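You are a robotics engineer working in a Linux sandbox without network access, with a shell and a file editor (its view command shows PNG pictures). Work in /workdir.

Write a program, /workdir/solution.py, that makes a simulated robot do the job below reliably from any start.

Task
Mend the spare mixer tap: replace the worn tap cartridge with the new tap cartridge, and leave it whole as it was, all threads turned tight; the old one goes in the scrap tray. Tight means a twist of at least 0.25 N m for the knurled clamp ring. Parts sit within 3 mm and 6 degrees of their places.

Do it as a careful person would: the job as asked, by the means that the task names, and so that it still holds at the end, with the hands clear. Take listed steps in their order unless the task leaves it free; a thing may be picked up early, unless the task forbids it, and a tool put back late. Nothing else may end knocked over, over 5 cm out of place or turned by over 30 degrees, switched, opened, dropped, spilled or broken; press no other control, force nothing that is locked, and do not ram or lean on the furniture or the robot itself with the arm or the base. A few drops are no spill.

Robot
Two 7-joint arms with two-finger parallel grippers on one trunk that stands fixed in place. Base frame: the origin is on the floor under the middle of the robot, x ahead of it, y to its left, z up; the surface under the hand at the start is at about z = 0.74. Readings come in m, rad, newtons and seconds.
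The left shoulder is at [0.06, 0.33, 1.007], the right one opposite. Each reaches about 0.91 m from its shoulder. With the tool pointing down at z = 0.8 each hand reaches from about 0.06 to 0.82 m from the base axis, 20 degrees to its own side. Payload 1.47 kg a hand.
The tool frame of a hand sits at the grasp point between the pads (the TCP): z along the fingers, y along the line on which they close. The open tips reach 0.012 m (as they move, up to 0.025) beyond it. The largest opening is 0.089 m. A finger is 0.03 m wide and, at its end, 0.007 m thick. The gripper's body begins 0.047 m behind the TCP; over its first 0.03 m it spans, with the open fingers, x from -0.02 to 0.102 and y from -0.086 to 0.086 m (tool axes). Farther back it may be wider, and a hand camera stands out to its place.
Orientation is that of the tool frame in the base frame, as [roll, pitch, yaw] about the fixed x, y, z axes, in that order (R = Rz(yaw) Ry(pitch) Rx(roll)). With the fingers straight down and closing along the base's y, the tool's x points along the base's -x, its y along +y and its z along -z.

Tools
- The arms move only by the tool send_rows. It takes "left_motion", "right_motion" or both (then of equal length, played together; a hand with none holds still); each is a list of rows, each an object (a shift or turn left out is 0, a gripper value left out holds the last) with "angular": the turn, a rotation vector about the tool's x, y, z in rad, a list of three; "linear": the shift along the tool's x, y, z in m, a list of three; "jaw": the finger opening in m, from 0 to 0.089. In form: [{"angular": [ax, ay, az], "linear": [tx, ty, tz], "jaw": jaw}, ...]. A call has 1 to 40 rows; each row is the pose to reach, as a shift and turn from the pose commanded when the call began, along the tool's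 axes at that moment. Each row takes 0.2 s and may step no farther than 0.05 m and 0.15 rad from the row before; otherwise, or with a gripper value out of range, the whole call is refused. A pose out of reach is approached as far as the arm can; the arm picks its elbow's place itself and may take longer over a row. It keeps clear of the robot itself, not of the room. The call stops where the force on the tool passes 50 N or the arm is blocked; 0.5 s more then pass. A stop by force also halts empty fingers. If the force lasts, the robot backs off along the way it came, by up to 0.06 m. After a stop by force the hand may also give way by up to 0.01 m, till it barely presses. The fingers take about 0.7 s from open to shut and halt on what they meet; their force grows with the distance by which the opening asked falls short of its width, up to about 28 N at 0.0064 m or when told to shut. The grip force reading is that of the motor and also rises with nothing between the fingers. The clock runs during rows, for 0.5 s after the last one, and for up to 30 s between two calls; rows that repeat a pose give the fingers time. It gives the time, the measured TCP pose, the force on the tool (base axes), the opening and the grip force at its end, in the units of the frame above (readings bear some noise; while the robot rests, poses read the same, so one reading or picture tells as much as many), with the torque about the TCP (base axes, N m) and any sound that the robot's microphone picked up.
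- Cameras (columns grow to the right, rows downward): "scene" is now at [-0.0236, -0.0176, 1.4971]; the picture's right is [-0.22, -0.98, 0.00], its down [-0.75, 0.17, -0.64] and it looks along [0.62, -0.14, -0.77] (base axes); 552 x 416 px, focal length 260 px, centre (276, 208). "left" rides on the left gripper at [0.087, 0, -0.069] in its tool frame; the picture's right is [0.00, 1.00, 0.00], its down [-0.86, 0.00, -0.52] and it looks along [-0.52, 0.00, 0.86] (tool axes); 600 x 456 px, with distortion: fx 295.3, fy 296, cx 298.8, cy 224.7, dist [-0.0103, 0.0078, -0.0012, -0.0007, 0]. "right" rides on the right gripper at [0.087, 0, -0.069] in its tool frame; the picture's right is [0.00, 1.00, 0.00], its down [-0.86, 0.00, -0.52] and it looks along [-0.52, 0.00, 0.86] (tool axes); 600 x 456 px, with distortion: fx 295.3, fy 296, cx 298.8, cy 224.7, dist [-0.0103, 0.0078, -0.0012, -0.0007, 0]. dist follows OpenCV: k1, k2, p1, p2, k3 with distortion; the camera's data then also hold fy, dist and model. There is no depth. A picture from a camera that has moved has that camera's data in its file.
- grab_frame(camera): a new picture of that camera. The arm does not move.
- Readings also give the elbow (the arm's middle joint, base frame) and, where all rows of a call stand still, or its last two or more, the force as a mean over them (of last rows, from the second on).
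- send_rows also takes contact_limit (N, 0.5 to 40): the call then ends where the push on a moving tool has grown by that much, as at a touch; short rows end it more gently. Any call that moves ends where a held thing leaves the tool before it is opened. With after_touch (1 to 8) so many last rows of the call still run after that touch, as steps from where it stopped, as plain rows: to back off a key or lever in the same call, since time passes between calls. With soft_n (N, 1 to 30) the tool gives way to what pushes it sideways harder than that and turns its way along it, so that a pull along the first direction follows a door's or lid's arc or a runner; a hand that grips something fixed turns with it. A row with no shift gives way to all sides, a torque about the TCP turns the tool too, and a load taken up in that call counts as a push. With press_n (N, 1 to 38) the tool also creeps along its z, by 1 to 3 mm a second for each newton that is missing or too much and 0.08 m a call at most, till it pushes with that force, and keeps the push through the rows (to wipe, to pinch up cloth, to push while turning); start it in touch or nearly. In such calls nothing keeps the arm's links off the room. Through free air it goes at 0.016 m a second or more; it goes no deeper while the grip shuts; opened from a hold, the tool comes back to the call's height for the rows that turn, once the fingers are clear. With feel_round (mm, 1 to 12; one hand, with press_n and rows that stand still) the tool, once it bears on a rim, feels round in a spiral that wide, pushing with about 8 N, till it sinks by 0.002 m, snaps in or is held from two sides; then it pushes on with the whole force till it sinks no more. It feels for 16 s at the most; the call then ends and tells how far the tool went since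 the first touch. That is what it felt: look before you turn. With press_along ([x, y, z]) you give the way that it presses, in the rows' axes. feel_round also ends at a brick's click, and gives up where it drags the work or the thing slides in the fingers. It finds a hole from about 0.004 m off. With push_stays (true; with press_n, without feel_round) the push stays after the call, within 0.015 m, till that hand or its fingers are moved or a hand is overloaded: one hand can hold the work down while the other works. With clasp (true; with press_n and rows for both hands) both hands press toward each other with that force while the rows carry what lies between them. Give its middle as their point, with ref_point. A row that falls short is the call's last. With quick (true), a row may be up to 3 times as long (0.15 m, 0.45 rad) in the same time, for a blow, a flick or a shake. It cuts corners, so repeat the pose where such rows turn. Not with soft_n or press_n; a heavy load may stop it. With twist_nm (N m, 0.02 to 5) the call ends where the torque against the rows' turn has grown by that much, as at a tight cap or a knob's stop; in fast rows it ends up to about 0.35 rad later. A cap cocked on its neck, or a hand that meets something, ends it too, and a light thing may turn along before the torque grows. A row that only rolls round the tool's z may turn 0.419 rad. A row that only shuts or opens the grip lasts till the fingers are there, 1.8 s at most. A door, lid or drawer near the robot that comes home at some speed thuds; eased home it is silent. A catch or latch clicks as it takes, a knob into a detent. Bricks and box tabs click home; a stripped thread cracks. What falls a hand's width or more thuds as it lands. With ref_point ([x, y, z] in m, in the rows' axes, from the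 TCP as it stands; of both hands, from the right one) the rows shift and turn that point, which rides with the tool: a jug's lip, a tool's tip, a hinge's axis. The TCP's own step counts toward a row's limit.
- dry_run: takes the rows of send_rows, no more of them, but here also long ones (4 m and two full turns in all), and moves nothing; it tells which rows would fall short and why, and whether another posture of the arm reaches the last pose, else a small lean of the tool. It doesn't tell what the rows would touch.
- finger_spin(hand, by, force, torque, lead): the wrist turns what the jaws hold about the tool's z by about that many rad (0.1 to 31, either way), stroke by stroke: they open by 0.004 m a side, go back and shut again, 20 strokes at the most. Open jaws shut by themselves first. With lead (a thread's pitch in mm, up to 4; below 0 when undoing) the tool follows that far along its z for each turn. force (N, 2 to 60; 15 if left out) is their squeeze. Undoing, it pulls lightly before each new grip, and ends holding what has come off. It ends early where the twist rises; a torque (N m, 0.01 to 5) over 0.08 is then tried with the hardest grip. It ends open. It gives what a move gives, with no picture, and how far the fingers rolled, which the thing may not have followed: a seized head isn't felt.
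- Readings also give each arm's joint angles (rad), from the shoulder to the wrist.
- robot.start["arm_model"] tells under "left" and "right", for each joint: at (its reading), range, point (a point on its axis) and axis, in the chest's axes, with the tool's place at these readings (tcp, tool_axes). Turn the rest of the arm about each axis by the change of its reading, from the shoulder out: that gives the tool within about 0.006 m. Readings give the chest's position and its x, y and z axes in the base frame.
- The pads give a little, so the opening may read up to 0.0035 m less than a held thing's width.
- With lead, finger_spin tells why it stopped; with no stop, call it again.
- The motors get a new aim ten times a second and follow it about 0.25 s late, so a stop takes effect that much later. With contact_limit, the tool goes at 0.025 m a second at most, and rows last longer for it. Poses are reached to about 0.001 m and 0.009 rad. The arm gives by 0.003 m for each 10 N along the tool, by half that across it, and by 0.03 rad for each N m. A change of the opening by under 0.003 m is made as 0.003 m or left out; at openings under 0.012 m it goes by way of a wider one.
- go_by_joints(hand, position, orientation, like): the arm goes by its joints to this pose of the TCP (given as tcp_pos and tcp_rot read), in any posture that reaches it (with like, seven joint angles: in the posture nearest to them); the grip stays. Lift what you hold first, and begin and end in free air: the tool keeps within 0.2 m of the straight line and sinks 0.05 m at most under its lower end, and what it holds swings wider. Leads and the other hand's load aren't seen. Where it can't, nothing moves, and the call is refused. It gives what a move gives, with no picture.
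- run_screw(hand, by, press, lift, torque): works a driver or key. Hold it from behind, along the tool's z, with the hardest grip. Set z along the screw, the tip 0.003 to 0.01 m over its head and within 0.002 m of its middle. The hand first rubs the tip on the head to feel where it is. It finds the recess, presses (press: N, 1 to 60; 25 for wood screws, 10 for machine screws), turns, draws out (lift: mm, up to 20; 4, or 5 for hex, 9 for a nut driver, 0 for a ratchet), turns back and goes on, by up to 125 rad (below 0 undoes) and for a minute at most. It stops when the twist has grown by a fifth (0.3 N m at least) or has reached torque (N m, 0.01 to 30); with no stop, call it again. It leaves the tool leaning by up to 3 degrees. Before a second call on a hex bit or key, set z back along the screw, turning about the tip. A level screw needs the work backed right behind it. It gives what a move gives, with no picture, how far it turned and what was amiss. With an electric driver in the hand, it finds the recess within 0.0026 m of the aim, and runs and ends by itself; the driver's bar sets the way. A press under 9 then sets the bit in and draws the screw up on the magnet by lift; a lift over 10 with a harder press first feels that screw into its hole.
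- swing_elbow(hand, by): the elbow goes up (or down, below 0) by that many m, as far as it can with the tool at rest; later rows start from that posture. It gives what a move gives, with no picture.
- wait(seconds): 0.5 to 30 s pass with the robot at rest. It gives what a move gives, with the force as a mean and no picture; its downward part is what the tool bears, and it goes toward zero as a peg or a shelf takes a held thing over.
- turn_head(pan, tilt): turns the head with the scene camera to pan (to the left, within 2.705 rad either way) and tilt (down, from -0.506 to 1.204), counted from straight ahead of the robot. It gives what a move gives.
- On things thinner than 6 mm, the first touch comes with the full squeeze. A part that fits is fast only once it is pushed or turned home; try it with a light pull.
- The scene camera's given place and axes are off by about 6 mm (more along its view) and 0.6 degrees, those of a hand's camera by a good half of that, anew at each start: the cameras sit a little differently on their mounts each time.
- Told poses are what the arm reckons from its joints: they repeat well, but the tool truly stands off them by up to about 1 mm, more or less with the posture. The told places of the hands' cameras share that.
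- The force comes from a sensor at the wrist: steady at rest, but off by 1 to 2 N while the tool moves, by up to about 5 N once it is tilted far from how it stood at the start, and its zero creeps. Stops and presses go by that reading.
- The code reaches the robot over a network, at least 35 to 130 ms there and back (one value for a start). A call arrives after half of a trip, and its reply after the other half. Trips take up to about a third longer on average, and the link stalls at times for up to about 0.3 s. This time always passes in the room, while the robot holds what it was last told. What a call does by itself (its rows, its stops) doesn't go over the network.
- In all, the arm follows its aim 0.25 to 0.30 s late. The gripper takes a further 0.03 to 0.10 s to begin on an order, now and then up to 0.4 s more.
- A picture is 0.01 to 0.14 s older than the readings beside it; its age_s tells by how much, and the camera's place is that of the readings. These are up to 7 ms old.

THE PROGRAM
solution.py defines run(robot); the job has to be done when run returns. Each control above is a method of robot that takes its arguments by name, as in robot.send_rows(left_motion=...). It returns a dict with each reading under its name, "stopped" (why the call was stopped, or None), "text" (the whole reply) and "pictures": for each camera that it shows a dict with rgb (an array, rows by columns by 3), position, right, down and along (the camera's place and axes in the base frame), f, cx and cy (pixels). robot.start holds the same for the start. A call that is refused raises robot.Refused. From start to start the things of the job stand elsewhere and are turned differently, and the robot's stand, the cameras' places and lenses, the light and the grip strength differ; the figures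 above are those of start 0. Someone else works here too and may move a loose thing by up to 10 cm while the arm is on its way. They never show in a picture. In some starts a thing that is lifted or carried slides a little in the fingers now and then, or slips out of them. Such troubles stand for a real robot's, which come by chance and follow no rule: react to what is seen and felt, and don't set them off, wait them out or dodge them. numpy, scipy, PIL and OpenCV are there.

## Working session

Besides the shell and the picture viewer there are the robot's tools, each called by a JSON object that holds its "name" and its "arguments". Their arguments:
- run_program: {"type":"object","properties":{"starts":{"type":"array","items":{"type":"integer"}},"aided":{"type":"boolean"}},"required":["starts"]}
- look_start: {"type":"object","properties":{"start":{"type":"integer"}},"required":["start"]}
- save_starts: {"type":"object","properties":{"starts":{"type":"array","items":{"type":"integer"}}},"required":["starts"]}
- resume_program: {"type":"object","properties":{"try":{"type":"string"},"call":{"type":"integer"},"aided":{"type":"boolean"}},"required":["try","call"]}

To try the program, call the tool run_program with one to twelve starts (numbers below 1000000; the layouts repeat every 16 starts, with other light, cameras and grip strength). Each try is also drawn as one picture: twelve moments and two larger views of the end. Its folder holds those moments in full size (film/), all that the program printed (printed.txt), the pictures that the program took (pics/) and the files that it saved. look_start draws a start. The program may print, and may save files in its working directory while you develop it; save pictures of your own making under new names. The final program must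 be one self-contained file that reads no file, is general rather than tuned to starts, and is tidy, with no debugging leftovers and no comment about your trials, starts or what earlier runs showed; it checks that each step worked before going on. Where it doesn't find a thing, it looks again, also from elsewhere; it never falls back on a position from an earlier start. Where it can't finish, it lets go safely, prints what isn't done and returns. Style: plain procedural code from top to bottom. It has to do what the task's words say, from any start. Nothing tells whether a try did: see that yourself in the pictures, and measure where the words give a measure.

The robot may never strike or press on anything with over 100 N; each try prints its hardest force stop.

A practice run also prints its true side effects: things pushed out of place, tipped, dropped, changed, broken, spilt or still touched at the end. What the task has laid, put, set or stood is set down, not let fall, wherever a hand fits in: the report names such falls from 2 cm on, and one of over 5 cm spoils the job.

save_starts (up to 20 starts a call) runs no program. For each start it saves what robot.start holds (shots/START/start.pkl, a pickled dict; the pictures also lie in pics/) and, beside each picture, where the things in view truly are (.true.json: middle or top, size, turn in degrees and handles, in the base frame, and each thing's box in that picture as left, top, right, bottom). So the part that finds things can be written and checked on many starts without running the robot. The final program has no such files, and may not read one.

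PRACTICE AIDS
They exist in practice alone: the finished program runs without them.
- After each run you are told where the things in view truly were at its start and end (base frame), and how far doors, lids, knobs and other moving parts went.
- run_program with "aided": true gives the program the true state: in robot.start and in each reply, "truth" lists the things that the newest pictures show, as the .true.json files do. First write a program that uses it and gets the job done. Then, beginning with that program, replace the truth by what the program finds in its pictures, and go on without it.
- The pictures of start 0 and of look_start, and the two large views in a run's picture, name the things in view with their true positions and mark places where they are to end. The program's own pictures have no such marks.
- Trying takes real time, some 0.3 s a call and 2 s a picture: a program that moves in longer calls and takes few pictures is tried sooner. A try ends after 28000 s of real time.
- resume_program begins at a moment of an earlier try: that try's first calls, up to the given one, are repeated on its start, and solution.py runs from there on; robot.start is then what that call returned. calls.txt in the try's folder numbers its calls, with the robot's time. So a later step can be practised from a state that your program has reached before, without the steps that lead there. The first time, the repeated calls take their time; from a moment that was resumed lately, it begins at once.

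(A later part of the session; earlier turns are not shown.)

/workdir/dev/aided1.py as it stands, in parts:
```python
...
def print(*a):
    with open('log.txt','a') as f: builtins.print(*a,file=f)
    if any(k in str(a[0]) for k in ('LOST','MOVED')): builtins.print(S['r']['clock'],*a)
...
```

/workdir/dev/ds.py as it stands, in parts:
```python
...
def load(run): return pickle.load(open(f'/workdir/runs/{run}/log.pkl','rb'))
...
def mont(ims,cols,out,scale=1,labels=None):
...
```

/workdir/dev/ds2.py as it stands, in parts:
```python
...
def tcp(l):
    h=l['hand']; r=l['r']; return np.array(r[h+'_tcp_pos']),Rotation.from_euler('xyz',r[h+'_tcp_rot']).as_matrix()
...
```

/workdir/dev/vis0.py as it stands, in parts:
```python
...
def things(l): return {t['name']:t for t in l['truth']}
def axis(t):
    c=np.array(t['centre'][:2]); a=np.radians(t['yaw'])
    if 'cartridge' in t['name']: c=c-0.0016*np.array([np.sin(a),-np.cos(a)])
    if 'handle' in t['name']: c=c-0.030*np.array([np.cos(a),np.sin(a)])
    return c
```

```bash
cd /workdir; cat dev/aided1.py; cat dev/ds.py; cat dev/ds2.py
```

```text
import pickle
import numpy as np
from scipy.spatial.transform import Rotation
TABLE=0.74
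DOWN=np.diag([-1.,1,-1])
SIDE={'left':1,'right':-1}
CAM=np.array([0.087,0,-0.069]); ALONG=np.array([-0.517,0,0.856])
S={'cmd':{},'truth':{},'log':[]}
def ori(yaw,tilt=0): return Rotation.from_euler('ZY',[yaw,-tilt],degrees=True).as_matrix()@DOWN
def tip(w): return np.sqrt(0.055**2-(w/2-0.0089)**2)-0.030
def note(r,tag=''):
    S['r']=r
    for l in r['text'].split('\n'):
        if not any(l.startswith(k) for k in ('clock','left_','right_','chest','head','left joints','right joints','stopped','stops so','fingers rolled','strokes')): print('   >>',r['clock'],l[:150])
    if r['stopped'] and 'changed by as much' not in r['stopped']: print('   STOP',r['clock'],r['stopped'][:150])
    return r
def pose(h):
    r=S['r']
    return np.array(r[h+'_tcp_pos'],float), Rotation.from_euler('xyz',r[h+'_tcp_rot']).as_matrix()
def heading(h,p): return np.degrees(np.arctan2(p[1]-SIDE[h]*0.33,p[0]-0.06))
def unwrap(h,p,yaw):
    mid=heading(h,p)+SIDE[h]*180
    return mid+(yaw-mid+180)%360-180
def sync(h):
    p,R=pose(h)
    yaw=np.degrees(np.arctan2(-R[0,1],R[1,1]))
    mid=heading(h,p)+SIDE[h]*(180+np.degrees(S['r'][h+'_joint angles'][6]))
    S['cmd'][h]=[p,R,mid+(yaw-mid+180)%360-180,np.degrees(np.arctan2(R[2,0],-R[2,2]))*-1]
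def move(robot,h,p=None,yaw=None,tilt=0,jaw=None,step=0.03,**kw):
    p0,R0,y0,t0=S['cmd'][h]
    p=p0 if p is None else np.array(p,float)
    y1=y0 if yaw is None else unwrap(h,p,yaw)
    n=int(max(1,np.ceil(np.linalg.norm(p-p0)/step),np.ceil(np.hypot(y1-y0,tilt-t0)/7.5)))
    per=40 if abs(y1-y0)<170 else 22
    for a in range(0,n,per):
        pc,Rc=S['cmd'][h][:2]
        rows=[]
        for i in range(a+1,min(n,a+per)+1):
            k=i/n; q=p0+(p-p0)*k; y=y0+(y1-y0)*k; t=t0+(tilt-t0)*k
            rows.append({'linear':(Rc.T@(q-pc)).tolist(),'angular':Rotation.from_matrix(Rc.T@ori(y,t)).as_rotvec().tolist()})
            if jaw is not None: rows[-1]['jaw']=jaw
        r=note(robot.send_rows(**{h+'_motion':rows},**kw))
        if r['stopped'] or 'out of reach' in r['text']:
            sync(h); return r
        S['cmd'][h]=[q,ori(y,t),y,t]
    return r
def vert(robot,h,z,**kw):
    p=S['cmd'][h][0]; return move(robot,h,[p[0],p[1],z],**kw)
def grip(robot,h,jaw): return note(robot.send_rows(**{h+'_motion':[{'jaw':jaw}]}))[h+'_gripper_width']
def snap(robot,h,tag):
    r=robot.grab_frame(camera=h)
    for t in r['truth']:
        if any(s in t['name'] for s in ('tap','ring','washer','scrap')): S['truth'][t['name']]=t
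    S['log'].append({'tag':tag,'hand':h,'pic':r['pictures'][h],'truth':r['truth'],'r':{k:v for k,v in S['r'].items() if k not in('pictures','truth','arm_model')}})
    return r
def axis(name):
    t=S['truth'][name]; c=np.array(t['centre'][:2]); a=np.radians(t['yaw'])
    if 'cartridge' in name: c=c-0.0016*np.array([np.sin(a),-np.cos(a)])
    if 'handle' in name: c=c-0.030*np.array([np.cos(a),np.sin(a)])
    return c
def inhand(h,name,tag):
    t=S['truth'][name]; p,R=pose(h)
    d=R.T@(np.array([*axis(name),t['centre'][2]])-p)
    print('%.0f'%S['r']['clock'],tag,name,'in hand',np.round(d*1000,1),'yaw',round((t['yaw']-S['cmd'][h][2]+180)%360-180),'tilt',t['tilt'],'w',S['r'][h+'_gripper_width'],'g',S['r'][h+'_grip_force'])
    return d,t
def look(robot,h,target,dist,yaw,tilt,tag):
    R=ori(yaw,tilt)
    move(robot,h,np.array(target)-R@(ALONG*dist+CAM),yaw,tilt); return snap(robot,h,tag)
PARTS={'tap handle':(0.040,0.874,0.026,0.005),'tap cover':(0.048,0.835,0.038,0.013),'heat stop ring':(0.027,0.863,0.006,0.001),
 'knurled clamp ring':(0.041,0.839,0.024,0.004),'slip washer':(0.0285,0.855,0.005,0.001),'worn tap cartridge':(0.010,0.819,0.074,0.057),'new tap cartridge':(0.010,0.819,0.074,0.057)}
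import builtins
def print(*a):
    with open('log.txt','a') as f: builtins.print(*a,file=f)
    if any(k in str(a[0]) for k in ('LOST','MOVED')): builtins.print(S['r']['clock'],*a)
class Lost(Exception): pass
def carry(robot,h,name,xy,yaw,z,tag):
    vert(robot,h,z,step=0.015); snap(robot,h,'held '+name); d0,t0=inhand(h,name,'lifted')
    move(robot,h,[*xy,z],yaw); snap(robot,h,'held '+name); d1,t1=inhand(h,name,tag)
    if S['r'][h+'_gripper_width']<0.005:
        note(robot.wait(seconds=2)); move(robot,h,[0.42,0,1.05],SIDE[h]*20,jaw=0.089); snap(robot,h,'lost'); snap(robot,'scene','lost'); print('LOST',tag,S['truth'][name]); raise Lost
    return d1
def run(robot):
    try: job(robot)
    except Lost: pass
    pickle.dump(S['log'],open('log.pkl','wb'))
def job(robot):
    note(robot.start)
    for t in robot.start['truth']: S['truth'][t['name']]=t
    for h in ('left','right'):
        p=[0.42,SIDE[h]*0.17,1.08]
        note(robot.go_by_joints(hand=h,position=p,orientation=Rotation.from_matrix(ori(0)).as_euler('xyz').tolist(),like=[0.3,-0.3,0.1,1.9,0,1.4,-2.7])); sync(h)
    for h in ('left','right'): snap(robot,h,'survey')
    snap(robot,'scene','survey')
    c=axis('tap cover')
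    h='left' if c[1]>0 else 'right'; o='right' if h=='left' else 'left'; s=SIDE[h]
    move(robot,o,[0.25,-s*0.36,1.08])
    for yaw in (0,90,270):
        look(robot,h,[*c,0.82],0.24,s*yaw,0,'tap')
    Y=s*90
    busy=[(axis('new tap cartridge'),0.11),(np.array(S['truth']['tap scrap']['top'][:2]),0.12),(c,0.14),(c+[-0.12,0.245],0.09)]
    spots={}
    for name in list(PARTS)[:5]:
        best=None
        for x in np.arange(c[0]-0.29,c[0]-0.1,0.01):
            for y in np.arange(c[1]-0.22,c[1]+0.22,0.01):
                q=np.array([x,y]); m=min(np.linalg.norm(q-b)-r for b,r in busy)
                if 'handle' in name: m=min(m,min(np.linalg.norm(q-[0,0.06]-b)-r for b,r in busy)+0.02)
                sc=min(m,0)*10-np.linalg.norm(q-c)
                if best is None or sc>best[0]: best=(sc,q)
        spots[name]=best[1]; busy.append((best[1],0.08))
        if 'handle' in name: busy.append((best[1]-[0,0.06],0.06))
    print(h,spots)
    for name in list(PARTS)[:6]:
        w,foot,ht,up=PARTS[name]; z=foot+up+tip(w)
        vert(robot,h,0.96); move(robot,h,[*c,0.96],Y,jaw=w+0.014); snap(robot,h,'over '+name)
        vert(robot,h,z+0.006,step=0.015); vert(robot,h,z,step=0.003,contact_limit=6)
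        grip(robot,h,0); snap(robot,h,'seated '+name); inhand(h,name,'seated'); print('  F',S['r'][h+'_ft_force'])
        if 'clamp' in name:
            r=note(robot.finger_spin(hand=h,by=-1,force=60,lead=-1.5)); sync(h); rolled=1
            for k in range(8):
                a=heading(h,c)+s*320; b=heading(h,c)+s*40
                a,b=min(a,b),max(a,b)
                zz=z+min(rolled/6.283*0.0015,0.0045)
                grip(robot,h,0.055); move(robot,h,[*c,zz],a); grip(robot,h,0)
                rolled+=np.radians(b-a); move(robot,h,[*c,z+min(rolled/6.283*0.0015,0.0045)],b)
                r=vert(robot,h,S['cmd'][h][0][2]+0.004,step=0.001,contact_limit=6) if rolled>12 else None
                print('rolled',rolled,S['r'][h+'_ft_force'],S['r'][h+'_moment'],r and r['stopped'] is None)
                if r and not r['stopped']: break
        r=vert(robot,h,S['cmd'][h][0][2]+0.012,step=0.002,contact_limit=30)
        top=0.897+up+tip(w)+0.012 if 'cartridge' not in name else 0.862+up+tip(w)
        if 'worn' in name: spots[name]=np.array(S['truth']['tap scrap']['top'][:2])
        d=carry(robot,h,name,spots[name],Y,top,'at spot')
        zt=TABLE+d[2]+ht/2
        vert(robot,h,zt+0.010); vert(robot,h,zt-0.004,step=0.002,contact_limit=3); snap(robot,h,'down '+name); inhand(h,name,'down')
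        grip(robot,h,w+0.014); vert(robot,h,TABLE+ht+0.045); snap(robot,h,'parked '+name); spots[name]=axis(name)
    for name in ['new tap cartridge']+list(PARTS)[4::-1]:
        w,foot,ht,up=PARTS[name]; z=TABLE+up+tip(w)
        q=axis(name); yaw=Y; end=Y
        if 'cartridge' in name:
            opts=[(abs(unwrap(h,q,S['truth'][name]['yaw']+90+k)-heading(h,q)-s*100),k) for k in (0,90,180,270)]
            k=min(opts)[1]; yaw=S['truth'][name]['yaw']+90+k; end=k
        vert(robot,h,0.93)
        for it in range(3):
            was=q
            move(robot,h,[*q,0.93 if it==0 else TABLE+ht+0.06],yaw,jaw=w+0.014); snap(robot,h,'far '+name); q=axis(name)
            if np.linalg.norm(q-was)>0.003: print('MOVED',name,was,q,S['truth'][name]); continue
            vert(robot,h,TABLE+ht+0.045); snap(robot,h,'near '+name); q=axis(name)
            if np.linalg.norm(q-was)>0.003: print('MOVED late',name,was,q,S['truth'][name]); continue
            break
        vert(robot,h,z+0.006,step=0.015); vert(robot,h,z,step=0.003,contact_limit=6)
        grip(robot,h,0); snap(robot,h,'gripped '+name); inhand(h,name,'gripped')
        top=0.897+up+tip(w)+0.004 if 'cartridge' not in name else 0.858+up+tip(w)
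        d=carry(robot,h,name,c,end,top,'at tap')
        R=S['cmd'][h][1]; q=c-(R@d)[:2]
        move(robot,h,[*q,top]); 
        zt=foot+ht/2+d[2]
        r=vert(robot,h,zt-0.003,step=0.002,contact_limit=8); snap(robot,h,'fitted '+name); inhand(h,name,'fitted'); print('  foot',S['truth'][name]['foot_top_z'][0]-foot,r[h+'_ft_force'])
        if 'cover' in name or 'cartridge' in name or 'handle' in name:
            note(robot.send_rows(**{h+'_motion':[{}]*10},press_n=21 if 'cover' in name else 12)); sync(h)
        if 'clamp' in name:
            zz=S['cmd'][h][0][2]
            for k in range(8):
                r=note(robot.finger_spin(hand=h,by=26,force=25,lead=1.5,torque=0.4)); sync(h); print(r.get('fingers rolled'),r['stopped'])
                if r['stopped']: break
        grip(robot,h,w+0.014); vert(robot,h,0.96,step=0.015); move(robot,h,[*c,0.96],Y); snap(robot,h,'after '+name)
import pickle,glob,numpy as np,cv2
def load(run): return pickle.load(open(f'/workdir/runs/{run}/log.pkl','rb'))
def runs(pat='01[34]'): return sorted(f.split('/')[-2] for f in glob.glob(f'/workdir/runs/{pat}_start*/log.pkl'))
def mont(ims,cols,out,scale=1,labels=None):
    ims=[i if i.ndim==3 else np.dstack([i]*3) for i in ims]
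    ims=[cv2.resize(np.ascontiguousarray(np.clip(i,0,255).astype(np.uint8)),None,fx=scale,fy=scale,interpolation=cv2.INTER_CUBIC if scale>1 else cv2.INTER_AREA) for i in ims]
    h=max(i.shape[0] for i in ims);w=max(i.shape[1] for i in ims)
    m=np.zeros((h*((len(ims)+cols-1)//cols),w*cols,3),np.uint8)
    for k,i in enumerate(ims):
        if labels: cv2.putText(i,str(labels[k]),(3,13),0,0.45,(255,255,0),1,cv2.LINE_AA)
        m[k//cols*h:k//cols*h+i.shape[0],k%cols*w:k%cols*w+i.shape[1]]=i
    cv2.imwrite('/workdir/pics/'+out,m[:,:,::-1])
from ds import *
from vis0 import things,axis
import p1_vision as V
from p1_vision import *
NAME={'tap handle':'handle','tap cover':'cover','heat stop ring':'stop ring','knurled clamp ring':'clamp ring','slip washer':'washer','worn tap cartridge':'worn cartridge','new tap cartridge':'new cartridge','scrap tray':'tray'}
def tcp(l):
    h=l['hand']; r=l['r']; return np.array(r[h+'_tcp_pos']),Rotation.from_euler('xyz',r[h+'_tcp_rot']).as_matrix()
def mk(l,mount):
    v=make_view(l['pic'],mount,*tcp(l),l['r'][l['hand']+'_gripper_width']); v.rgb=cv2.undistort(l['pic']['rgb'],v.lens,np.array(l['pic']['dist'],float)); return v
def tpose(t): return np.array([*axis(t),t['foot_top_z'][0],np.radians(t['yaw']-(90 if 'cart' in t['name'] else 0)),0])
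def draw(v,shape,pose,half=50,scale=3):
    m=nearest_edges(v,shape,pose,1); uv=outline(v,shape,pose)[1]; c=np.round((uv.max(0)+uv.min(0))/2).astype(int)
    rgb=v.rgb.copy(); rgb[...,2]=np.where(v.clear<0.5,np.minimum(rgb[...,2].astype(int)+40,255),rgb[...,2])
    im=cv2.warpAffine(rgb,np.array([[-scale,0,(c[0]+half)*scale],[0,-scale,(c[1]+half)*scale]],float),(int(2*half*scale),int(2*half*scale)),flags=cv2.INTER_CUBIC)
    im=(255*(im/255.)**0.7).astype(np.uint8)
    for p,s in zip(uv,m.merit): cv2.circle(im,tuple(np.round((c+half-p)*scale).astype(int).tolist()),1,(0,255,255) if s>0.25 else (255,0,255),-1)
    return im
```

```bash
cd /workdir; cat dev/t6.py; echo ------; cat dev/t7.py; echo -----; cat dev/t9.py; cat dev/vis0.py | head -40; ls runs; ls runs/014_start16 runs/014_start16/film
```

```text
from ds2 import *
import time
M=pickle.load(open('mounts.pkl','rb'))
ims=[];lab=[]
res={n:{'t':[],'f':[],'miss':0,'time':[]} for n in NAME.values()}
for run in runs()[1::2]:
    if '17' in run: continue
    L=load(run); h=L[3]['hand']
    for l in [l for l in L if l['tag'] in('survey','far new tap cartridge','far knurled clamp ring','over worn tap cartridge') and l['hand']==h]:
        v=mk(l,M[run]); th=things(l)
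        for tn,n in NAME.items():
            yaws={'handle':np.arange(24)*np.pi/12,'tray':np.arange(9)*np.pi/18,'new cartridge':np.arange(4)*np.pi/8,'worn cartridge':np.arange(4)*np.pi/8}.get(n,[0])
            t0=time.time(); F=search(v,n,[(TABLE+0.004*(n=='worn cartridge'),y,0) for y in yaws],np.array([0.5,0]),0.36); res[n]['time'].append(time.time()-t0)
            t=th.get(tn); tp=tpose(t) if t and t['foot_top_z'][0]<0.746 else None
            if tp is not None:
                uv=outline(v,SHAPES[n],tp)[1]; vis=sample(v.clear,uv[None]).mean()
            hit=[s for s,p in F if tp is not None and np.linalg.norm(p[:2]-tp[:2])<0.006]; fal=[(s,p) for s,p in F if tp is None or np.linalg.norm(p[:2]-tp[:2])>0.03]
            if tp is not None and vis>0.9 and np.linalg.norm(tp[:2]-[0.5,0])<0.35:
                res[n]['t'].append(hit[0] if hit else 0)
                if not hit or hit[0]<0.35: ims.append(draw(v,SHAPES[n],tp,40,2.5)); lab.append('T %s %.2f'%(n,hit[0] if hit else 0))
            if fal:
                res[n]['f'].append(fal[0][0])
                if fal[0][0]>0.3: ims.append(draw(v,SHAPES[n],fal[0][1],40,2.5)); lab.append('F %s %.2f'%(n,fal[0][0]))
for n,r in res.items(): print(n,'true',np.round(np.sort(r['t'])[:6],2),np.round(np.median(r['t']),2),len(r['t']),'false',np.round(np.sort(r['f'])[::-1][:6],2),'time',round(np.mean(r['time']),1))
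mont(ims[:45],9,'a.png',1,lab)
------
from ds2 import *
M=pickle.load(open('mounts.pkl','rb'))
SEAT={'handle':0.874,'cover':0.835,'stop ring':0.863,'clamp ring':0.839,'washer':0.855,'worn cartridge':0.819,'new cartridge':0.819}
ORD=list(SEAT)
P={n:[] for n in SEAT};A={n:[] for n in SEAT};H={n:[] for n in SEAT};T=[]
ims=[];lab=[]
def ontap(v,n,c):
    poses=[np.array([c[0],c[1],SEAT[n]+dz,-np.pi/2-(np.pi/2 if 'cart' in n else 0),0]) for dz in np.arange(-0.002,0.016,0.002)]
    p=max(poses,key=lambda p:likeness(v,n,p)); p=refine([v],SHAPES[n],p,[2],(1.5,1)); return likeness(v,n,p),p
for run in runs('014'):
    if '17' in run: continue
    L=load(run); h=L[3]['hand']; c=axis(things(L[3])['tap cover'])
    for l in L[:2]:
        v=mk(l,np.zeros(6)); F=search(v,'tap',[(TABLE,y,0) for y in np.arange(18)*np.pi/18],np.array([0.6,0]),0.4)
        T.append((round(F[0][0],2),np.round((F[0][1][:2]-c)*1000).tolist(),round(np.degrees(F[0][1][3]))) if F else None)
    c=refine([mk(l,M[run]) for l in L[3:7]],SHAPES['tap'],[*c,TABLE,-np.pi/2,0],[0,1,3])[:2]
    for l in L:
        k,_,tn=l['tag'].partition(' ')
        if k in('over','after'):
            n=NAME[tn]; v=mk(l,M[run]); s,p=ontap(v,n,c); P[n].append((s,p[2]-SEAT[n]))
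            if s<0.35: ims.append(draw(v,SHAPES[n],p,60,1.66)); lab.append('P %s %.2f'%(n,s))
            i=min(ORD.index(n),5)-1
            if i>=0:
                s,p=ontap(v,ORD[i],c); A[ORD[i]].append(s)
                if s>0.28: ims.append(draw(v,SHAPES[ORD[i]],p,60,1.66)); lab.append('A %s %.2f'%(ORD[i],s))
        if k=='held' and tn in things(l):
            n=NAME[tn]; v=mk(l,M[run]); tp=tpose(things(l)[tn]); p,R=tcp(l)
            if l['r'][h+'_gripper_width']<0.005: continue
            poses=[tp+[0,0,dz,0,0] for dz in np.arange(-0.008,0.0081,0.002)+0.001]
            q=max(poses,key=lambda p:likeness(v,n,p)); q=refine([v],SHAPES[n],q,[2],(2,1)); q2=refine([v],SHAPES[n],q,[0,1,2],(1.5,1,1))
            H[n].append(np.r_[(q[2]-tp[2])*1000,R.T@(q2[:3]-tp[:3])*1000,likeness(v,n,q2)])
print(T)
for n in SEAT:
    p=np.array(P[n]); print(n,'present',np.round(np.sort(p[:,0])[:4],2),'dz',np.round([p[:,1].mean()*1000,p[:,1].std()*1000],2),'absent',np.round(np.sort(A[n])[::-1][:4],2))
    a=np.array(H[n]); print('     held zonly,x,y,z,score mean',np.round(a.mean(0),2),'sd',np.round(a.std(0),2),'min',round(a[:,-1].min(),2))
mont(ims[:45],9,'b.png',1,lab)
-----
from ds2 import *
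M=pickle.load(open('mounts.pkl','rb'))
SEAT={'handle':0.874,'cover':0.835,'stop ring':0.863,'clamp ring':0.839,'washer':0.855,'worn cartridge':0.819,'new cartridge':0.819}
ORD=list(SEAT)
P={n:[] for n in SEAT};A={n:[] for n in SEAT};H={n:[] for n in SEAT};T=[]
ims=[];lab=[]
def ontap(v,n,c):
    poses=[np.array([c[0],c[1],SEAT[n]+dz,-np.pi/2-(np.pi/2 if 'cart' in n else 0),0]) for dz in np.arange(-0.002,0.016,0.002)]
    hid=raised([drum(16.5,0,35,bore=13)] if 'cart' in n else CARTRIDGE[1:3] if n!='handle' else [],0.819-SEAT[n])
    p=max(poses,key=lambda p:likeness(v,n,p,hiders=hid)); p=refine([v],SHAPES[n],p,[2],(1.5,1),hiders=hid); return likeness(v,n,p,hiders=hid),p
for run in runs('014'):
    if '17' in run: continue
    L=load(run); h=L[3]['hand']; c=axis(things(L[3])['tap cover'])
    for l in L[:0]:
        v=mk(l,np.zeros(6)); F=search(v,'tap',[(TABLE,y,0) for y in np.arange(18)*np.pi/18],np.array([0.6,0]),0.4)
        T.append((round(F[0][0],2),np.round((F[0][1][:2]-c)*1000).tolist(),round(np.degrees(F[0][1][3]))) if F else None)
    c=refine([mk(l,M[run]) for l in L[3:7]],SHAPES['tap'],[*c,TABLE,-np.pi/2,0],[0,1,3])[:2]
    for l in L:
        k,_,tn=l['tag'].partition(' ')
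        if k in('over','after'):
            n=NAME[tn]; v=mk(l,M[run]); s,p=ontap(v,n,c); P[n].append((s,p[2]-SEAT[n]))
            if s<0.35: ims.append(draw(v,SHAPES[n],p,60,1.66)); lab.append('P %s %.2f'%(n,s))
            i=min(ORD.index(n),5)-1
            if i>=0:
                s,p=ontap(v,ORD[i],c); A[ORD[i]].append(s)
                if s>0.28: ims.append(draw(v,SHAPES[ORD[i]],p,60,1.66)); lab.append('A %s %.2f'%(ORD[i],s))
        if k=='xheld' and tn in things(l):
            n=NAME[tn]; v=mk(l,M[run]); tp=tpose(things(l)[tn]); p,R=tcp(l)
            if l['r'][h+'_gripper_width']<0.005: continue
            poses=[tp+[0,0,dz,0,0] for dz in np.arange(-0.008,0.0081,0.002)+0.001]
            q=max(poses,key=lambda p:likeness(v,n,p)); q=refine([v],SHAPES[n],q,[2],(2,1)); q2=refine([v],SHAPES[n],q,[0,1,2],(1.5,1,1))
            H[n].append(np.r_[(q[2]-tp[2])*1000,R.T@(q2[:3]-tp[:3])*1000,likeness(v,n,q2)])
print(T)
for n in SEAT:
    p=np.array(P[n]); print(n,'present',np.round(np.sort(p[:,0])[:4],2),'dz',np.round([p[:,1].mean()*1000,p[:,1].std()*1000],2),'absent',np.round(np.sort(A[n])[::-1][:4],2))
    # print('     held zonly,x,y,z,score mean',np.round(a.mean(0),2),'sd',np.round(a.std(0),2),'min',round(a[:,-1].min(),2))
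mont(ims[:45],9,'b.png',1,lab)
import numpy as np,cv2
from scipy.spatial.transform import Rotation
from scipy.optimize import least_squares
TABLE=0.74
def view(pic,mount=np.zeros(6)):
    K=np.array([[pic['f'],0,pic['cx']],[0,pic.get('fy',pic['f']),pic['cy']],[0,0,1.]])
    rgb=cv2.undistort(pic['rgb'],K,np.array(pic.get('dist',np.zeros(5)),float))
    v={'rgb':rgb,'K':K,'told':(np.array(pic['position'],float),np.array([pic['right'],pic['down'],pic['along']],float))}
    place(v,mount); return v
def place(v,mount):
    p,R=v['told']; v['eye']=p+R.T@mount[:3]; v['R']=Rotation.from_rotvec(mount[3:]).as_matrix().T@R
def project(v,P):
    q=(P-v['eye'])@(v['K']@v['R']).T
    return q[...,:2]/np.maximum(q[...,2:],1e-3)
def sample(img,uv):
    uv=np.asarray(uv,np.float32); s=uv.shape[:-1]
    f=uv.reshape(-1,2); n=len(f); w=1024; f=np.vstack([f,np.zeros((-n%w,2),np.float32)]).reshape(-1,w,2)
    o=cv2.remap(img,f,None,cv2.INTER_LINEAR)
    return o.reshape(-1,*img.shape[2:])[:n].reshape(*s,*img.shape[2:])
def ortho(v,c,half,z,res):
    g=np.arange(-half,half+res/2,res); X,Y=np.meshgrid(c[0]-g,c[1]-g,indexing='ij')
    return sample(v['rgb'],project(v,np.dstack([X,Y,np.full_like(X,z)])))
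def things(l): return {t['name']:t for t in l['truth']}
def axis(t):
    c=np.array(t['centre'][:2]); a=np.radians(t['yaw'])
    if 'cartridge' in t['name']: c=c-0.0016*np.array([np.sin(a),-np.cos(a)])
    if 'handle' in t['name']: c=c-0.030*np.array([np.cos(a),np.sin(a)])
    return c
002_start0
003_start0
004_start0
005_start0
006_start0
007_start0
008_start0
009_start0
010_start0
011_start0
012_start0
013_start0
013_start1
013_start2
013_start3
013_start4
013_start6
014_start10
014_start12
014_start14
014_start15
014_start16
014_start17
014_start18
014_start19
014_start20
014_start22
014_start24
014_start8
runs/014_start16:
calls.txt
film
film.png
log.pkl
log.txt
pics
printed.txt
solution.py

runs/014_start16/film:
00_0s.png
01_25s.png
02_41s.png
03_65s.png
04_87s.png
05_112s.png
06_153s.png
07_188s.png
08_235s.png
09_295s.png
10_413s.png
11_494s.png
```

View /workdir/start0/pics/000_scene.png

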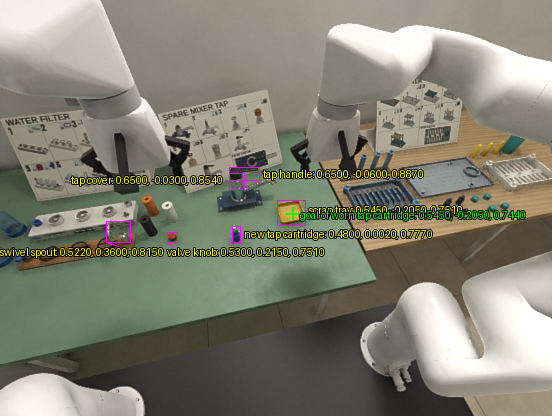

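```bash
cd /workdir; python3 - <<'E'
import json,glob
for s in range(16):
    f=sorted(glob.glob(f'shots/{s}/pics/*scene*.true.json'))[0]
    d=json.load(open(f))
    if isinstance(d,dict): d=d.get('things',d)
    if s==0:
        for t in d: print({k:v for k,v in t.items() if k!='box'})
    o={t['name']:t for t in d}
    print(s,[(n[:12],[round(x,3) for x in (t.get('centre') or t.get('top'))[:2]],t.get('yaw')) for n,t in o.items() if any(k in n for k in('tap cover','new tap','scrap','leaflet'))])
E
cat runs/014_start16/calls.txt | head -30; cat runs/014_start16/log.txt | head -60
```

```text
{'name': 'new tap cartridge', 'centre': [0.48, 0.002, 0.777], 'size': [0.026, 0.029, 0.074], 'yaw': 27.0, 'tilt': 0, 'foot_top_z': [0.74, 0.814]}
{'name': 'tap handle', 'centre': [0.65, -0.06, 0.887], 'size': [0.1, 0.04, 0.026], 'yaw': -90.0, 'tilt': 2, 'foot_top_z': [0.873, 0.902]}
{'name': 'tap cover', 'centre': [0.65, -0.03, 0.854], 'size': [0.048, 0.048, 0.038], 'yaw': -90.0, 'tilt': 0, 'foot_top_z': [0.835, 0.874]}
{'name': 'tap scrap', 'top': [0.545, -0.205, 0.744], 'size': [0.084, 0.084], 'yaw': -90.0}
{'name': 'scrap tray', 'centre': [0.545, -0.205, 0.751], 'size': [0.09, 0.09, 0.022], 'yaw': -90.0, 'tilt': 0, 'foot_top_z': [0.74, 0.762]}
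{'name': 'valve knob', 'centre': [0.53, 0.215, 0.751], 'size': [0.027, 0.027, 0.023], 'yaw': -90.0, 'tilt': 0, 'foot_top_z': [0.74, 0.763]}
{'name': 'swivel spout', 'centre': [0.522, 0.36, 0.815], 'size': [0.023, 0.068, 0.13], 'yaw': -90.0, 'tilt': 0, 'foot_top_z': [0.75, 0.88]}
0 [('new tap cart', [0.48, 0.002], 27.0), ('tap cover', [0.65, -0.03], -90.0), ('tap scrap', [0.545, -0.205], -90.0), ('scrap tray', [0.545, -0.205], -90.0)]
1 [('new tap cart', [0.582, 0.121], -150.0), ('tap cover', [0.7, 0.12], -90.0), ('tap scrap', [0.574, 0.224], 78.0)]
2 [('new tap cart', [0.467, 0.174], 94.0), ('tap cover', [0.65, 0.12], -90.0), ('tap scrap', [0.555, 0.075], 8.0), ('scrap tray', [0.555, 0.075], 8.0)]
3 [('new tap cart', [0.371, 0.125], 147.0), ('tap cover', [0.6, 0.07], -90.0), ('tap scrap', [0.495, -0.105], -90.0), ('scrap tray', [0.495, -0.105], -90.0)]
4 [('new tap cart', [0.372, 0.021], -44.0), ('tap cover', [0.6, -0.08], -90.0), ('tap scrap', [0.496, -0.042], -54.0), ('scrap tray', [0.496, -0.042], -54.0)]
5 [('new tap cart', [0.664, 0.103], -103.0), ('tap cover', [0.65, -0.03], -90.0), ('tap scrap', [0.537, 0.01], 139.0), ('scrap tray', [0.537, 0.01], 139.0)]
6 [('new tap cart', [0.415, -0.058], 104.0), ('tap cover', [0.6, 0.07], -90.0), ('tap scrap', [0.495, -0.105], -90.0), ('scrap tray', [0.495, -0.105], -90.0)]
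7 [('new tap cart', [0.739, -0.109], -97.0), ('tap cover', [0.65, -0.03], -90.0), ('tap scrap', [0.483, 0.037], 73.0), ('scrap tray', [0.483, 0.037], 73.0)]
8 [('new tap cart', [0.402, 0.035], -103.0), ('tap cover', [0.6, -0.08], -90.0), ('tap scrap', [0.467, -0.068], -53.0), ('scrap tray', [0.467, -0.068], -53.0)]
9 [('new tap cart', [0.614, -0.083], -5.0), ('tap cover', [0.6, 0.07], -90.0), ('tap scrap', [0.495, -0.105], -90.0), ('scrap tray', [0.495, -0.105], -90.0)]
10 [('new tap cart', [0.595, 0.105], 148.0), ('tap cover', [0.6, -0.08], -90.0), ('tap scrap', [0.495, -0.255], -90.0), ('scrap tray', [0.495, -0.255], -90.0)]
11 [('new tap cart', [0.697, -0.133], 28.0), ('tap cover', [0.6, 0.02], -90.0), ('tap scrap', [0.443, 0.081], 113.0), ('scrap tray', [0.443, 0.081], 113.0)]
12 [('new tap cart', [0.442, 0.051], -90.0), ('tap cover', [0.6, -0.08], -90.0), ('tap scrap', [0.495, -0.255], -90.0), ('scrap tray', [0.495, -0.255], -90.0)]
13 [('new tap cart', [0.636, -0.154], 93.0), ('tap cover', [0.6, -0.03], -90.0), ('tap scrap', [0.479, -0.041], -14.0), ('scrap tray', [0.479, -0.041], -14.0)]
14 [('new tap cart', [0.594, 0.1], 45.0), ('tap cover', [0.6, -0.08], -90.0), ('tap scrap', [0.495, -0.255], -90.0), ('scrap tray', [0.495, -0.255], -90.0)]
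15 [('new tap cart', [0.605, 0.104], 54.0), ('tap cover', [0.65, -0.03], -90.0), ('tap scrap', [0.545, -0.205], -90.0), ('scrap tray', [0.545, -0.205], -90.0)]
1 1.4 s go_by_joints
2 3.1 s go_by_joints
3 3.1 s grab_frame
4 3.2 s grab_frame
5 3.3 s grab_frame
6 5.7 s send_rows
7 8.9 s send_rows
8 9.0 s grab_frame
9 12.0 s send_rows
10 12.1 s grab_frame
11 17.9 s send_rows
12 18.9 s send_rows
13 19.0 s grab_frame
14 19.9 s send_rows
15 24.9 s send_rows
16 25.9 s send_rows
17 26.0 s grab_frame
18 27.4 s send_rows
19 28.6 s send_rows
20 30.2 s send_rows
21 30.2 s grab_frame
22 32.4 s send_rows
23 33.5 s send_rows
24 33.6 s grab_frame
25 36.0 s send_rows
26 36.1 s grab_frame
27 37.9 s send_rows
28 40.0 s send_rows
29 40.1 s grab_frame
30 41.1 s send_rows
right {'tap handle': array([ 0.45, -0.11]), 'tap cover': array([0.54, 0.1 ]), 'heat stop ring': array([ 0.53, -0.09]), 'knurled clamp ring': array([0.46, 0.12]), 'slip washer': array([ 0.38, -0.05])}
30 seated tap handle in hand [ 0.6  0.6 15.7] yaw 0 tilt 2 w 0.0401 g 27.8
  F [-0.3, 0.0, 0.1]
34 lifted tap handle in hand [ 0.3 -0.4 15.2] yaw 0 tilt 2 w 0.0401 g 27.8
36 at spot tap handle in hand [ 0.6  0.1 15. ] yaw 0 tilt 2 w 0.0401 g 28.0
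40 down tap handle in hand [ 0.9 -0.  15.2] yaw 0 tilt 1 w 0.0401 g 27.8
51 seated tap cover in hand [ 0.1  0.  16.6] yaw 0 tilt 0 w 0.0485 g 27.3
  F [0.3, 0.4, 0.3]
   >> 53.0 heard: pop
55 lifted tap cover in hand [-0.   0.4 15.8] yaw 0 tilt 0 w 0.0485 g 27.8
57 at spot tap cover in hand [ 0.5  0.3 16.5] yaw 0 tilt 0 w 0.0485 g 28.0
61 down tap cover in hand [-0.   0.  16.5] yaw 0 tilt 0 w 0.0485 g 27.4
70 seated heat stop ring in hand [ 0.3  0.8 23.1] yaw 0 tilt 0 w 0.0268 g 27.6
  F [-0.1, 0.3, 0.2]
74 lifted heat stop ring in hand [ 0.5  0.3 22.7] yaw 0 tilt 0 w 0.0268 g 27.5
75 at spot heat stop ring in hand [ 0.  -0.1 23.5] yaw 0 tilt 0 w 0.0268 g 27.9
80 down heat stop ring in hand [ 1.1  0.1 23.1] yaw 0 tilt 0 w 0.0268 g 28.3
90 seated knurled clamp ring in hand [ 0.8  0.1 16.3] yaw 0 tilt 0 w 0.0409 g 27.7
  F [1.5, 1.0, -0.2]
rolled 5.886921905584122 [-0.9, 2.8, 0.3] [0.25, -0.05, -0.03] None
rolled 10.773843811168245 [-1.0, 1.3, 3.0] [-0.07, 0.01, -0.03] None
rolled 15.660765716752367 [-0.6, 1.6, 0.4] [-0.03, -0.01, 0.03] False
rolled 20.54768762233649 [-2.8, 2.7, -1.5] [-0.01, 0.06, 0.01] True
185 lifted knurled clamp ring in hand [-0.6 -0.3 15.1] yaw 20 tilt 0 w 0.0409 g 27.9
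188 at spot knurled clamp ring in hand [-1.   0.4 16.1] yaw 21 tilt 0 w 0.0409 g 27.8
192 down knurled clamp ring in hand [-0.9  0.6 16.3] yaw 21 tilt 0 w 0.0409 g 27.7
203 seated slip washer in hand [-0.1  0.6 22.5] yaw 0 tilt 0 w 0.0283 g 28.2
  F [0.2, 0.3, 0.3]
206 lifted slip washer in hand [ 0.   0.3 23.4] yaw 0 tilt 0 w 0.0283 g 27.8
209 at spot slip washer in hand [ 0.4  0.  23.6] yaw 0 tilt 0 w 0.0283 g 27.5
214 down slip washer in hand [ 0.6 -0.1 22.8] yaw 0 tilt 0 w 0.0283 g 27.5
224 seated worn tap cartridge in hand [ 0.7 -0.  44.2] yaw 0 tilt 0 w 0.0091 g 27.5
  F [0.0, 0.3, 0.8]
227 lifted worn tap cartridge in hand [ 0.1  0.6 44.1] yaw 0 tilt 0 w 0.0087 g 28.0
230 at spot worn tap cartridge in hand [ 0.1  0.3 44.1] yaw 0 tilt 0 w 0.0087 g 28.2
233 down worn tap cartridge in hand [-0.3  0.6 44.4] yaw 0 tilt 0 w 0.0087 g 28.5
243 gripped new tap cartridge in hand [-0.4 -0.  44.7] yaw 90 tilt 0 w 0.0091 g 28.1
246 lifted new tap cartridge in hand [-0.5 -0.1 44.7] yaw 90 tilt 0 w 0.0091 g 27.6
249 at tap new tap cartridge in hand [ 0.3 -0.2 44.7] yaw 90 tilt 0 w 0.0091 g 27.9
255 fitted new tap cartridge in hand [ 0.8  0.1 44.5] yaw 90 tilt 0 w 0.0091 g 28.5
  foot 0.0 [-0.6, 0.0, 3.2]
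273 gripped slip washer in hand [-0.1 -0.  21.8] yaw 0 tilt 0 w 0.0283 g 28.0
276 lifted slip washer in hand [-0.2  0.4 22. ] yaw 0 tilt 0 w 0.0283 g 28.1
279 at tap slip washer in hand [-0.4  0.5 22.1] yaw 0 tilt 0 w 0.0283 g 27.8
285 fitted slip washer in hand [-0.3 -0.2 22.5] yaw 0 tilt 0 w 0.0283 g 28.1
  foot 0.0 [-1.4, -0.9, 6.3]
299 gripped knurled clamp ring in hand [-0.1  0.4 14.6] yaw 21 tilt 0 w 0.0409 g 27.5
302 lifted knurled clamp ring in hand [ 0.   0.5 14.3] yaw 21 tilt 0 w 0.0409 g 27.1
304 at tap knurled clamp ring in hand [-0.5 -0.7 14.6] yaw 21 tilt 0 w 0.0409 g 28.0
312 fitted knurled clamp ring in hand [ 0.1  0.4 14.1] yaw 21 tilt 0 w 0.0409 g 27.3
  foot 0.007000000000000006 [-0.7, -0.5, -1.1]
19.722 None
   STOP 413.0 the twist at the wrist rose to the torque asked for
3.7 the twist at the wrist rose to the torque asked for
427 gripped heat stop ring in hand [-0.3  0.4 23.9] yaw 0 tilt 0 w 0.0268 g 27.9
430 lifted heat stop ring in hand [-1.2 -0.2 23.9] yaw 0 tilt 0 w 0.0268 g 27.9
431 at tap heat stop ring in hand [-0.6 -0.7 24.8] yaw 0 tilt 0 w 0.0268 g 28.3
437 fitted heat stop ring in hand [-0.9 -0.1 24. ] yaw 0 tilt 0 w 0.0268 g 27.7
  foot 0.010000000000000009 [-0.7, 0.0, 0.7]
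449 gripped tap cover in hand [-0.4 -0.4 17.7] yaw 0 tilt 0 w 0.0485 g 27.6
```

```bash
cd /workdir; cat runs/01[34]_start*/log.txt | grep -E "STOP|>>" | sed -E 's/[0-9]+\.[0-9]+/N/g' | sort | uniq -c | sort -rn | cut -c1-220 | head -30; cat runs/00*_start0/printed.txt runs/01[012]_start0/printed.txt | grep -E "STOP|>>" | sed -E 's/-?[0-9]+(\.[0-9]+)?/N/g' | sort | uniq -c | sort -rn | cut -c1-260 | head -30
cd dev; python3 - <<'E'
from ds2 import *
S=pickle.load(open('../shots/0/start.pkl','rb'))
print(S.keys()); print(S['arm_model']['left']); print(S['arm_model']['right']['joints'][:2] if 'joints' in S['arm_model']['right'] else '')
for run in ['014_start16','014_start18']:
    L=load(run); c=axis(things(L[3])['tap cover'])
    for l in L:
        if l['tag'].startswith(('over','after')):
            p,R=tcp(l); print(l['tag'][:14],np.round((p-[*c,0.96])*1000,1),np.round(np.degrees(R[:2,2]),2),round(np.degrees(np.arctan2(-R[0,1],R[1,1])),2),end=' | ')
    print()
print([l['r']['text'] for l in L if l['tag']=='fitted slip washer'][0])
E
```

```text
     12    STOP N the twist at the wrist rose to the torque asked for
     12    >> N heard: pop
     10    >> N heard: snap
      2    STOP N stopped in row 3 (left hand): the arm was blocked; the commanded pose is now the measured one
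      1    STOP N stopped in row 7 (left hand): the held thing left the tool; the commanded pose is now the measured one
      1    STOP N stopped in row 6 (left hand): the force on the tool passed its limit at 52 N (the readings are from after the stop); the commanded pose is now the mea
      1    STOP N stopped in row 5 (right hand): the held thing left the tool; the commanded pose is now the measured one
      1    STOP N stopped in row 5 (left hand): the force on the tool passed its limit at 56 N (the readings are from after the stop); the commanded pose is now the mea
      1    STOP N stopped in row 5 (left hand): the force on the tool passed its limit at 54 N (the readings are from after the stop); the commanded pose is now the mea
      1    STOP N stopped in row 4 (left hand): the force on the tool passed its limit at 76 N (the readings are from after the stop); the commanded pose is now the mea
      1    STOP N stopped in row 4 (left hand): the force on the tool passed its limit at 70 N (the readings are from after the stop); the commanded pose is now the mea
      1    STOP N stopped in row 4 (left hand): the force on the tool passed its limit at 59 N (the readings are from after the stop); the commanded pose is now the mea
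      1    STOP N stopped in row 4 (left hand): the force on the tool passed its limit at 57 N (the readings are from after the stop); the commanded pose is now the mea
      1    STOP N stopped in row 4 (left hand): the force on the tool passed its limit at 56 N (the readings are from after the stop); the commanded pose is now the mea
      1    STOP N stopped in row 4 (left hand): the arm was blocked; the commanded pose is now the measured one
      1    STOP N stopped in row 3 (left hand): the force on the tool passed its limit at 75 N (the readings are from after the stop); the commanded pose is now the mea
      1    STOP N stopped in row 3 (left hand): the force on the tool passed its limit at 59 N (the readings are from after the stop); the commanded pose is now the mea
      1    STOP N stopped in row 3 (left hand): the force on the tool passed its limit at 58 N (the readings are from after the stop); the commanded pose is now the mea
      1    STOP N stopped in row 3 (left hand): the force on the tool passed its limit at 56 N (the readings are from after the stop); the commanded pose is now the mea
      1    STOP N stopped in row 3 (left hand): the force on the tool passed its limit at 53 N (the readings are from after the stop); the commanded pose is now the mea
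      1    STOP N stopped in row 3 (left hand): the force on the tool passed its limit at 50 N (the readings are from after the stop); the commanded pose is now the mea
      1    STOP N stopped in row 1 (left hand): the held thing left the tool; the commanded pose is now the measured one
      1    >> N heard: thud
     20    >> strokes: N
     20    >> fingers rolled: N
     14    >> stops so far: N, the hardest at N N
      3    >> stopped: the twist at the wrist rose to the torque asked for
      2    >> stopped in row N (right hand): the force on the tool passed its limit at N N (the readings are from after the stop); the commanded pose is now the measured one
      2    >> stopped in row N (right hand): the force on the tool changed by as much as was asked; the commanded pose now lies on the row's line, as far along as the tool got
      2    >> right hand out of reach, approached as far as the arm can: row N (row N: joint N at its end (N is at the shoulder); short by N m and N rad)
      2    >> heard: pop
      1    >> stopped: it has come off its thread and is still held
      1    >> heard: snap
dict_keys(['stopped', 'text', 'clock', 'left_tcp_pos', 'left_tcp_rot', 'left_ft_force', 'left_moment', 'left_gripper_width', 'left_grip_force', 'left_joint angles', 'left_elbow', 'right_tcp_pos', 'right_tcp_rot', 'right_ft_force', 'right_moment', 'right_gripper_width', 'right_grip_force', 'right_joint angles', 'right_elbow', 'chest position', 'chest axes', 'head pan, tilt', 'pictures', 'arm_model'])
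{'at': [0.91944, -0.34208, -0.26267, 1.83364, -0.08657, 1.63799, -2.47645], 'range': [[-3.05433, 3.05433], [-2.02458, 2.05949], [-3.05433, 3.05433], [-0.05236, 3.15905], [-3.05433, 3.05433], [-1.65806, 3.10669], [-3.05433, 3.05433]], 'point': [[0.06, 0.33, 0.0], [0.06, 0.33, 0.0], [0.0004, 0.4081, 0.276], [0.0402, 0.3784, 0.293], [0.3091, 0.1761, 0.3933], [0.3091, 0.1761, 0.3933], [0.3689, 0.129, 0.2964]], 'axis': [[0.0, 0.0, -1.0], [0.7952, 0.6063, 0.0], [0.2034, -0.2667, -0.9421], [0.6196, 0.7801, -0.0871], [-0.7849, 0.6158, -0.068], [0.6173, 0.7867, -0.0008], [-0.0001, 0.0011, 1.0]], 'slides': [False, False, False, False, False, False, False], 'tcp': [0.3689, 0.1289, 0.1466], 'tool_axes': [[-1.0, 0.0001, -0.0001], [0.0001, 1.0, -0.0011], [0.0001, -0.0011, -1.0]]}

over tap handl [-0.5  0.2  0.4] [0.32 0.  ] -89.82 | over tap cover [-0.3 -0.2  0. ] [-0.09  0.11] -89.93 | over heat stop [-1.4  0.9  1.2] [0.09 0.  ] -89.76 | over knurled c [ 0.  -0.9  0.8] [ 0.09 -0.11] -89.87 | over slip wash [-1.1  0.2 -0.2] [0.09 0.11] -90.27 | over worn tap  [-0.2  1.2 -0.3] [-0.32 -0.11] -89.93 | after new tap  [-0.9 -0.3 -8.9] [-0.03  0.11] -90.22 | after slip was [ 0.4  1.6 -1.2] [-0.21  0.  ] -90.22 | after knurled  [0.  0.4 0.3] [ 0.02 -0.11] -89.82 | after heat sto [ 0.5 -0.1  0.1] [0.09 0.  ] -89.87 | after tap cove [  1.1  -0.4 -14.2] [-0.32  0.  ] -90.1 | after tap hand [-0.2  0.  -9.1] [-0.38 -0.11] -89.99 | 
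over tap handl [0.7 0.  1.4] [ 0.09 -0.23] 90.22 | over tap cover [-0.4  0.4  0.1] [-0.21  0.11] 90.22 | over heat stop [-0.2  0.1 -0.4] [-0.21  0.17] 89.87 | over knurled c [-0.1  0.7 -0.5] [-0.09 -0.4 ] 89.82 | over slip wash [-0.8  0.5 -0.1] [-0.09 -0.11] 89.87 | over worn tap  [ 0.2  0.3 -0.2] [ 0.09 -0.  ] 89.99 | after new tap  [-0.4  0.3 -8.4] [-0.32 -0.29] 90.1 | after slip was [-0.3 -0.2 -0.3] [ 0.09 -0.11] 90.1 | after knurled  [ 0.4  0.6 -0.5] [-0.02 -0.23] 90.1 | after heat sto [ 0.6 -0.3 -0.5] [-0.02 -0.23] 89.99 | after tap cove [  0.9   0.1 -13.8] [ 0.09 -0.23] 90.1 | after tap hand [-1.   0.2 -8.8] [-0.44  0.17] 90.1 | 
clock: 288.2
left_tcp_pos: [0.6502, 0.1195, 0.8797]
left_tcp_rot: [-3.138, -0.002, -1.569]
left_ft_force: [-0.4, 1.0, 4.6]
left_moment: [-0.05, 0.15, -0.01]
left_gripper_width: 0.0285
left_grip_force: 27.7
left_joint angles: [0.323, 0.609, 0.026, 1.447, -0.016, 1.084, -1.218]
left_elbow: [0.2591, 0.2619, 1.2171]
right_tcp_pos: [0.2495, -0.3599, 1.0805]
right_tcp_rot: [-3.141, -0.001, -3.141]
right_ft_force: [0.0, -0.1, -0.2]
right_moment: [0.01, 0.01, -0.01]
right_gripper_width: 0.0888
right_grip_force: 0.1
right_joint angles: [0.604, -1.105, -0.349, 2.426, -0.318, 1.785, -2.77]
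right_elbow: [-0.1271, -0.4809, 1.183]
left joints allow a turn about the tool's z of: [2.094, -4.712]
chest position: [-0.0001, 0.0001, 1.0071]
chest axes: [[1.0, 0.0, 0.0001], [0.0, 1.0, 0.0], [-0.0001, 0.0, 1.0]]
head pan, tilt: [0.122, 0.846]
```

```bash
cd /workdir/dev; python3 - <<'E'
from ds2 import *
import json
ims=[];lab=[]
for s in (9,7,5,13,11):
    S=pickle.load(open(f'../shots/{s}/start.pkl','rb'))
    d=json.load(open(sorted(glob.glob(f'../shots/{s}/pics/*scene*.true.json'))[0]))
    if isinstance(d,dict): d=d.get('things',d)
    c=np.array([t for t in d if t['name']=='new tap cartridge'][0]['centre'])
    for cam in ('scene','left','right'):
        p=S['pictures'][cam]; q=np.array([p['right'],p['down'],p['along']])@(c-p['position']); u=q[:2]/q[2]*p['f']+[p['cx'],p['cy']]
        half=35 if cam=='scene' else 60; sc=150/half; sg=1 if cam=='scene' else -1
        im=cv2.warpAffine(p['rgb'],np.array([[sg*sc,0,(half-sg*u[0])*sc],[0,sg*sc,(half-sg*u[1])*sc]],float),(300,300),flags=cv2.INTER_CUBIC)
        if s in(9,7) or cam=='scene': ims.append(im); lab.append(f'{s} {cam}')
mont(ims,3,'a.png',1,lab)
E
```

```text
(no output)
```

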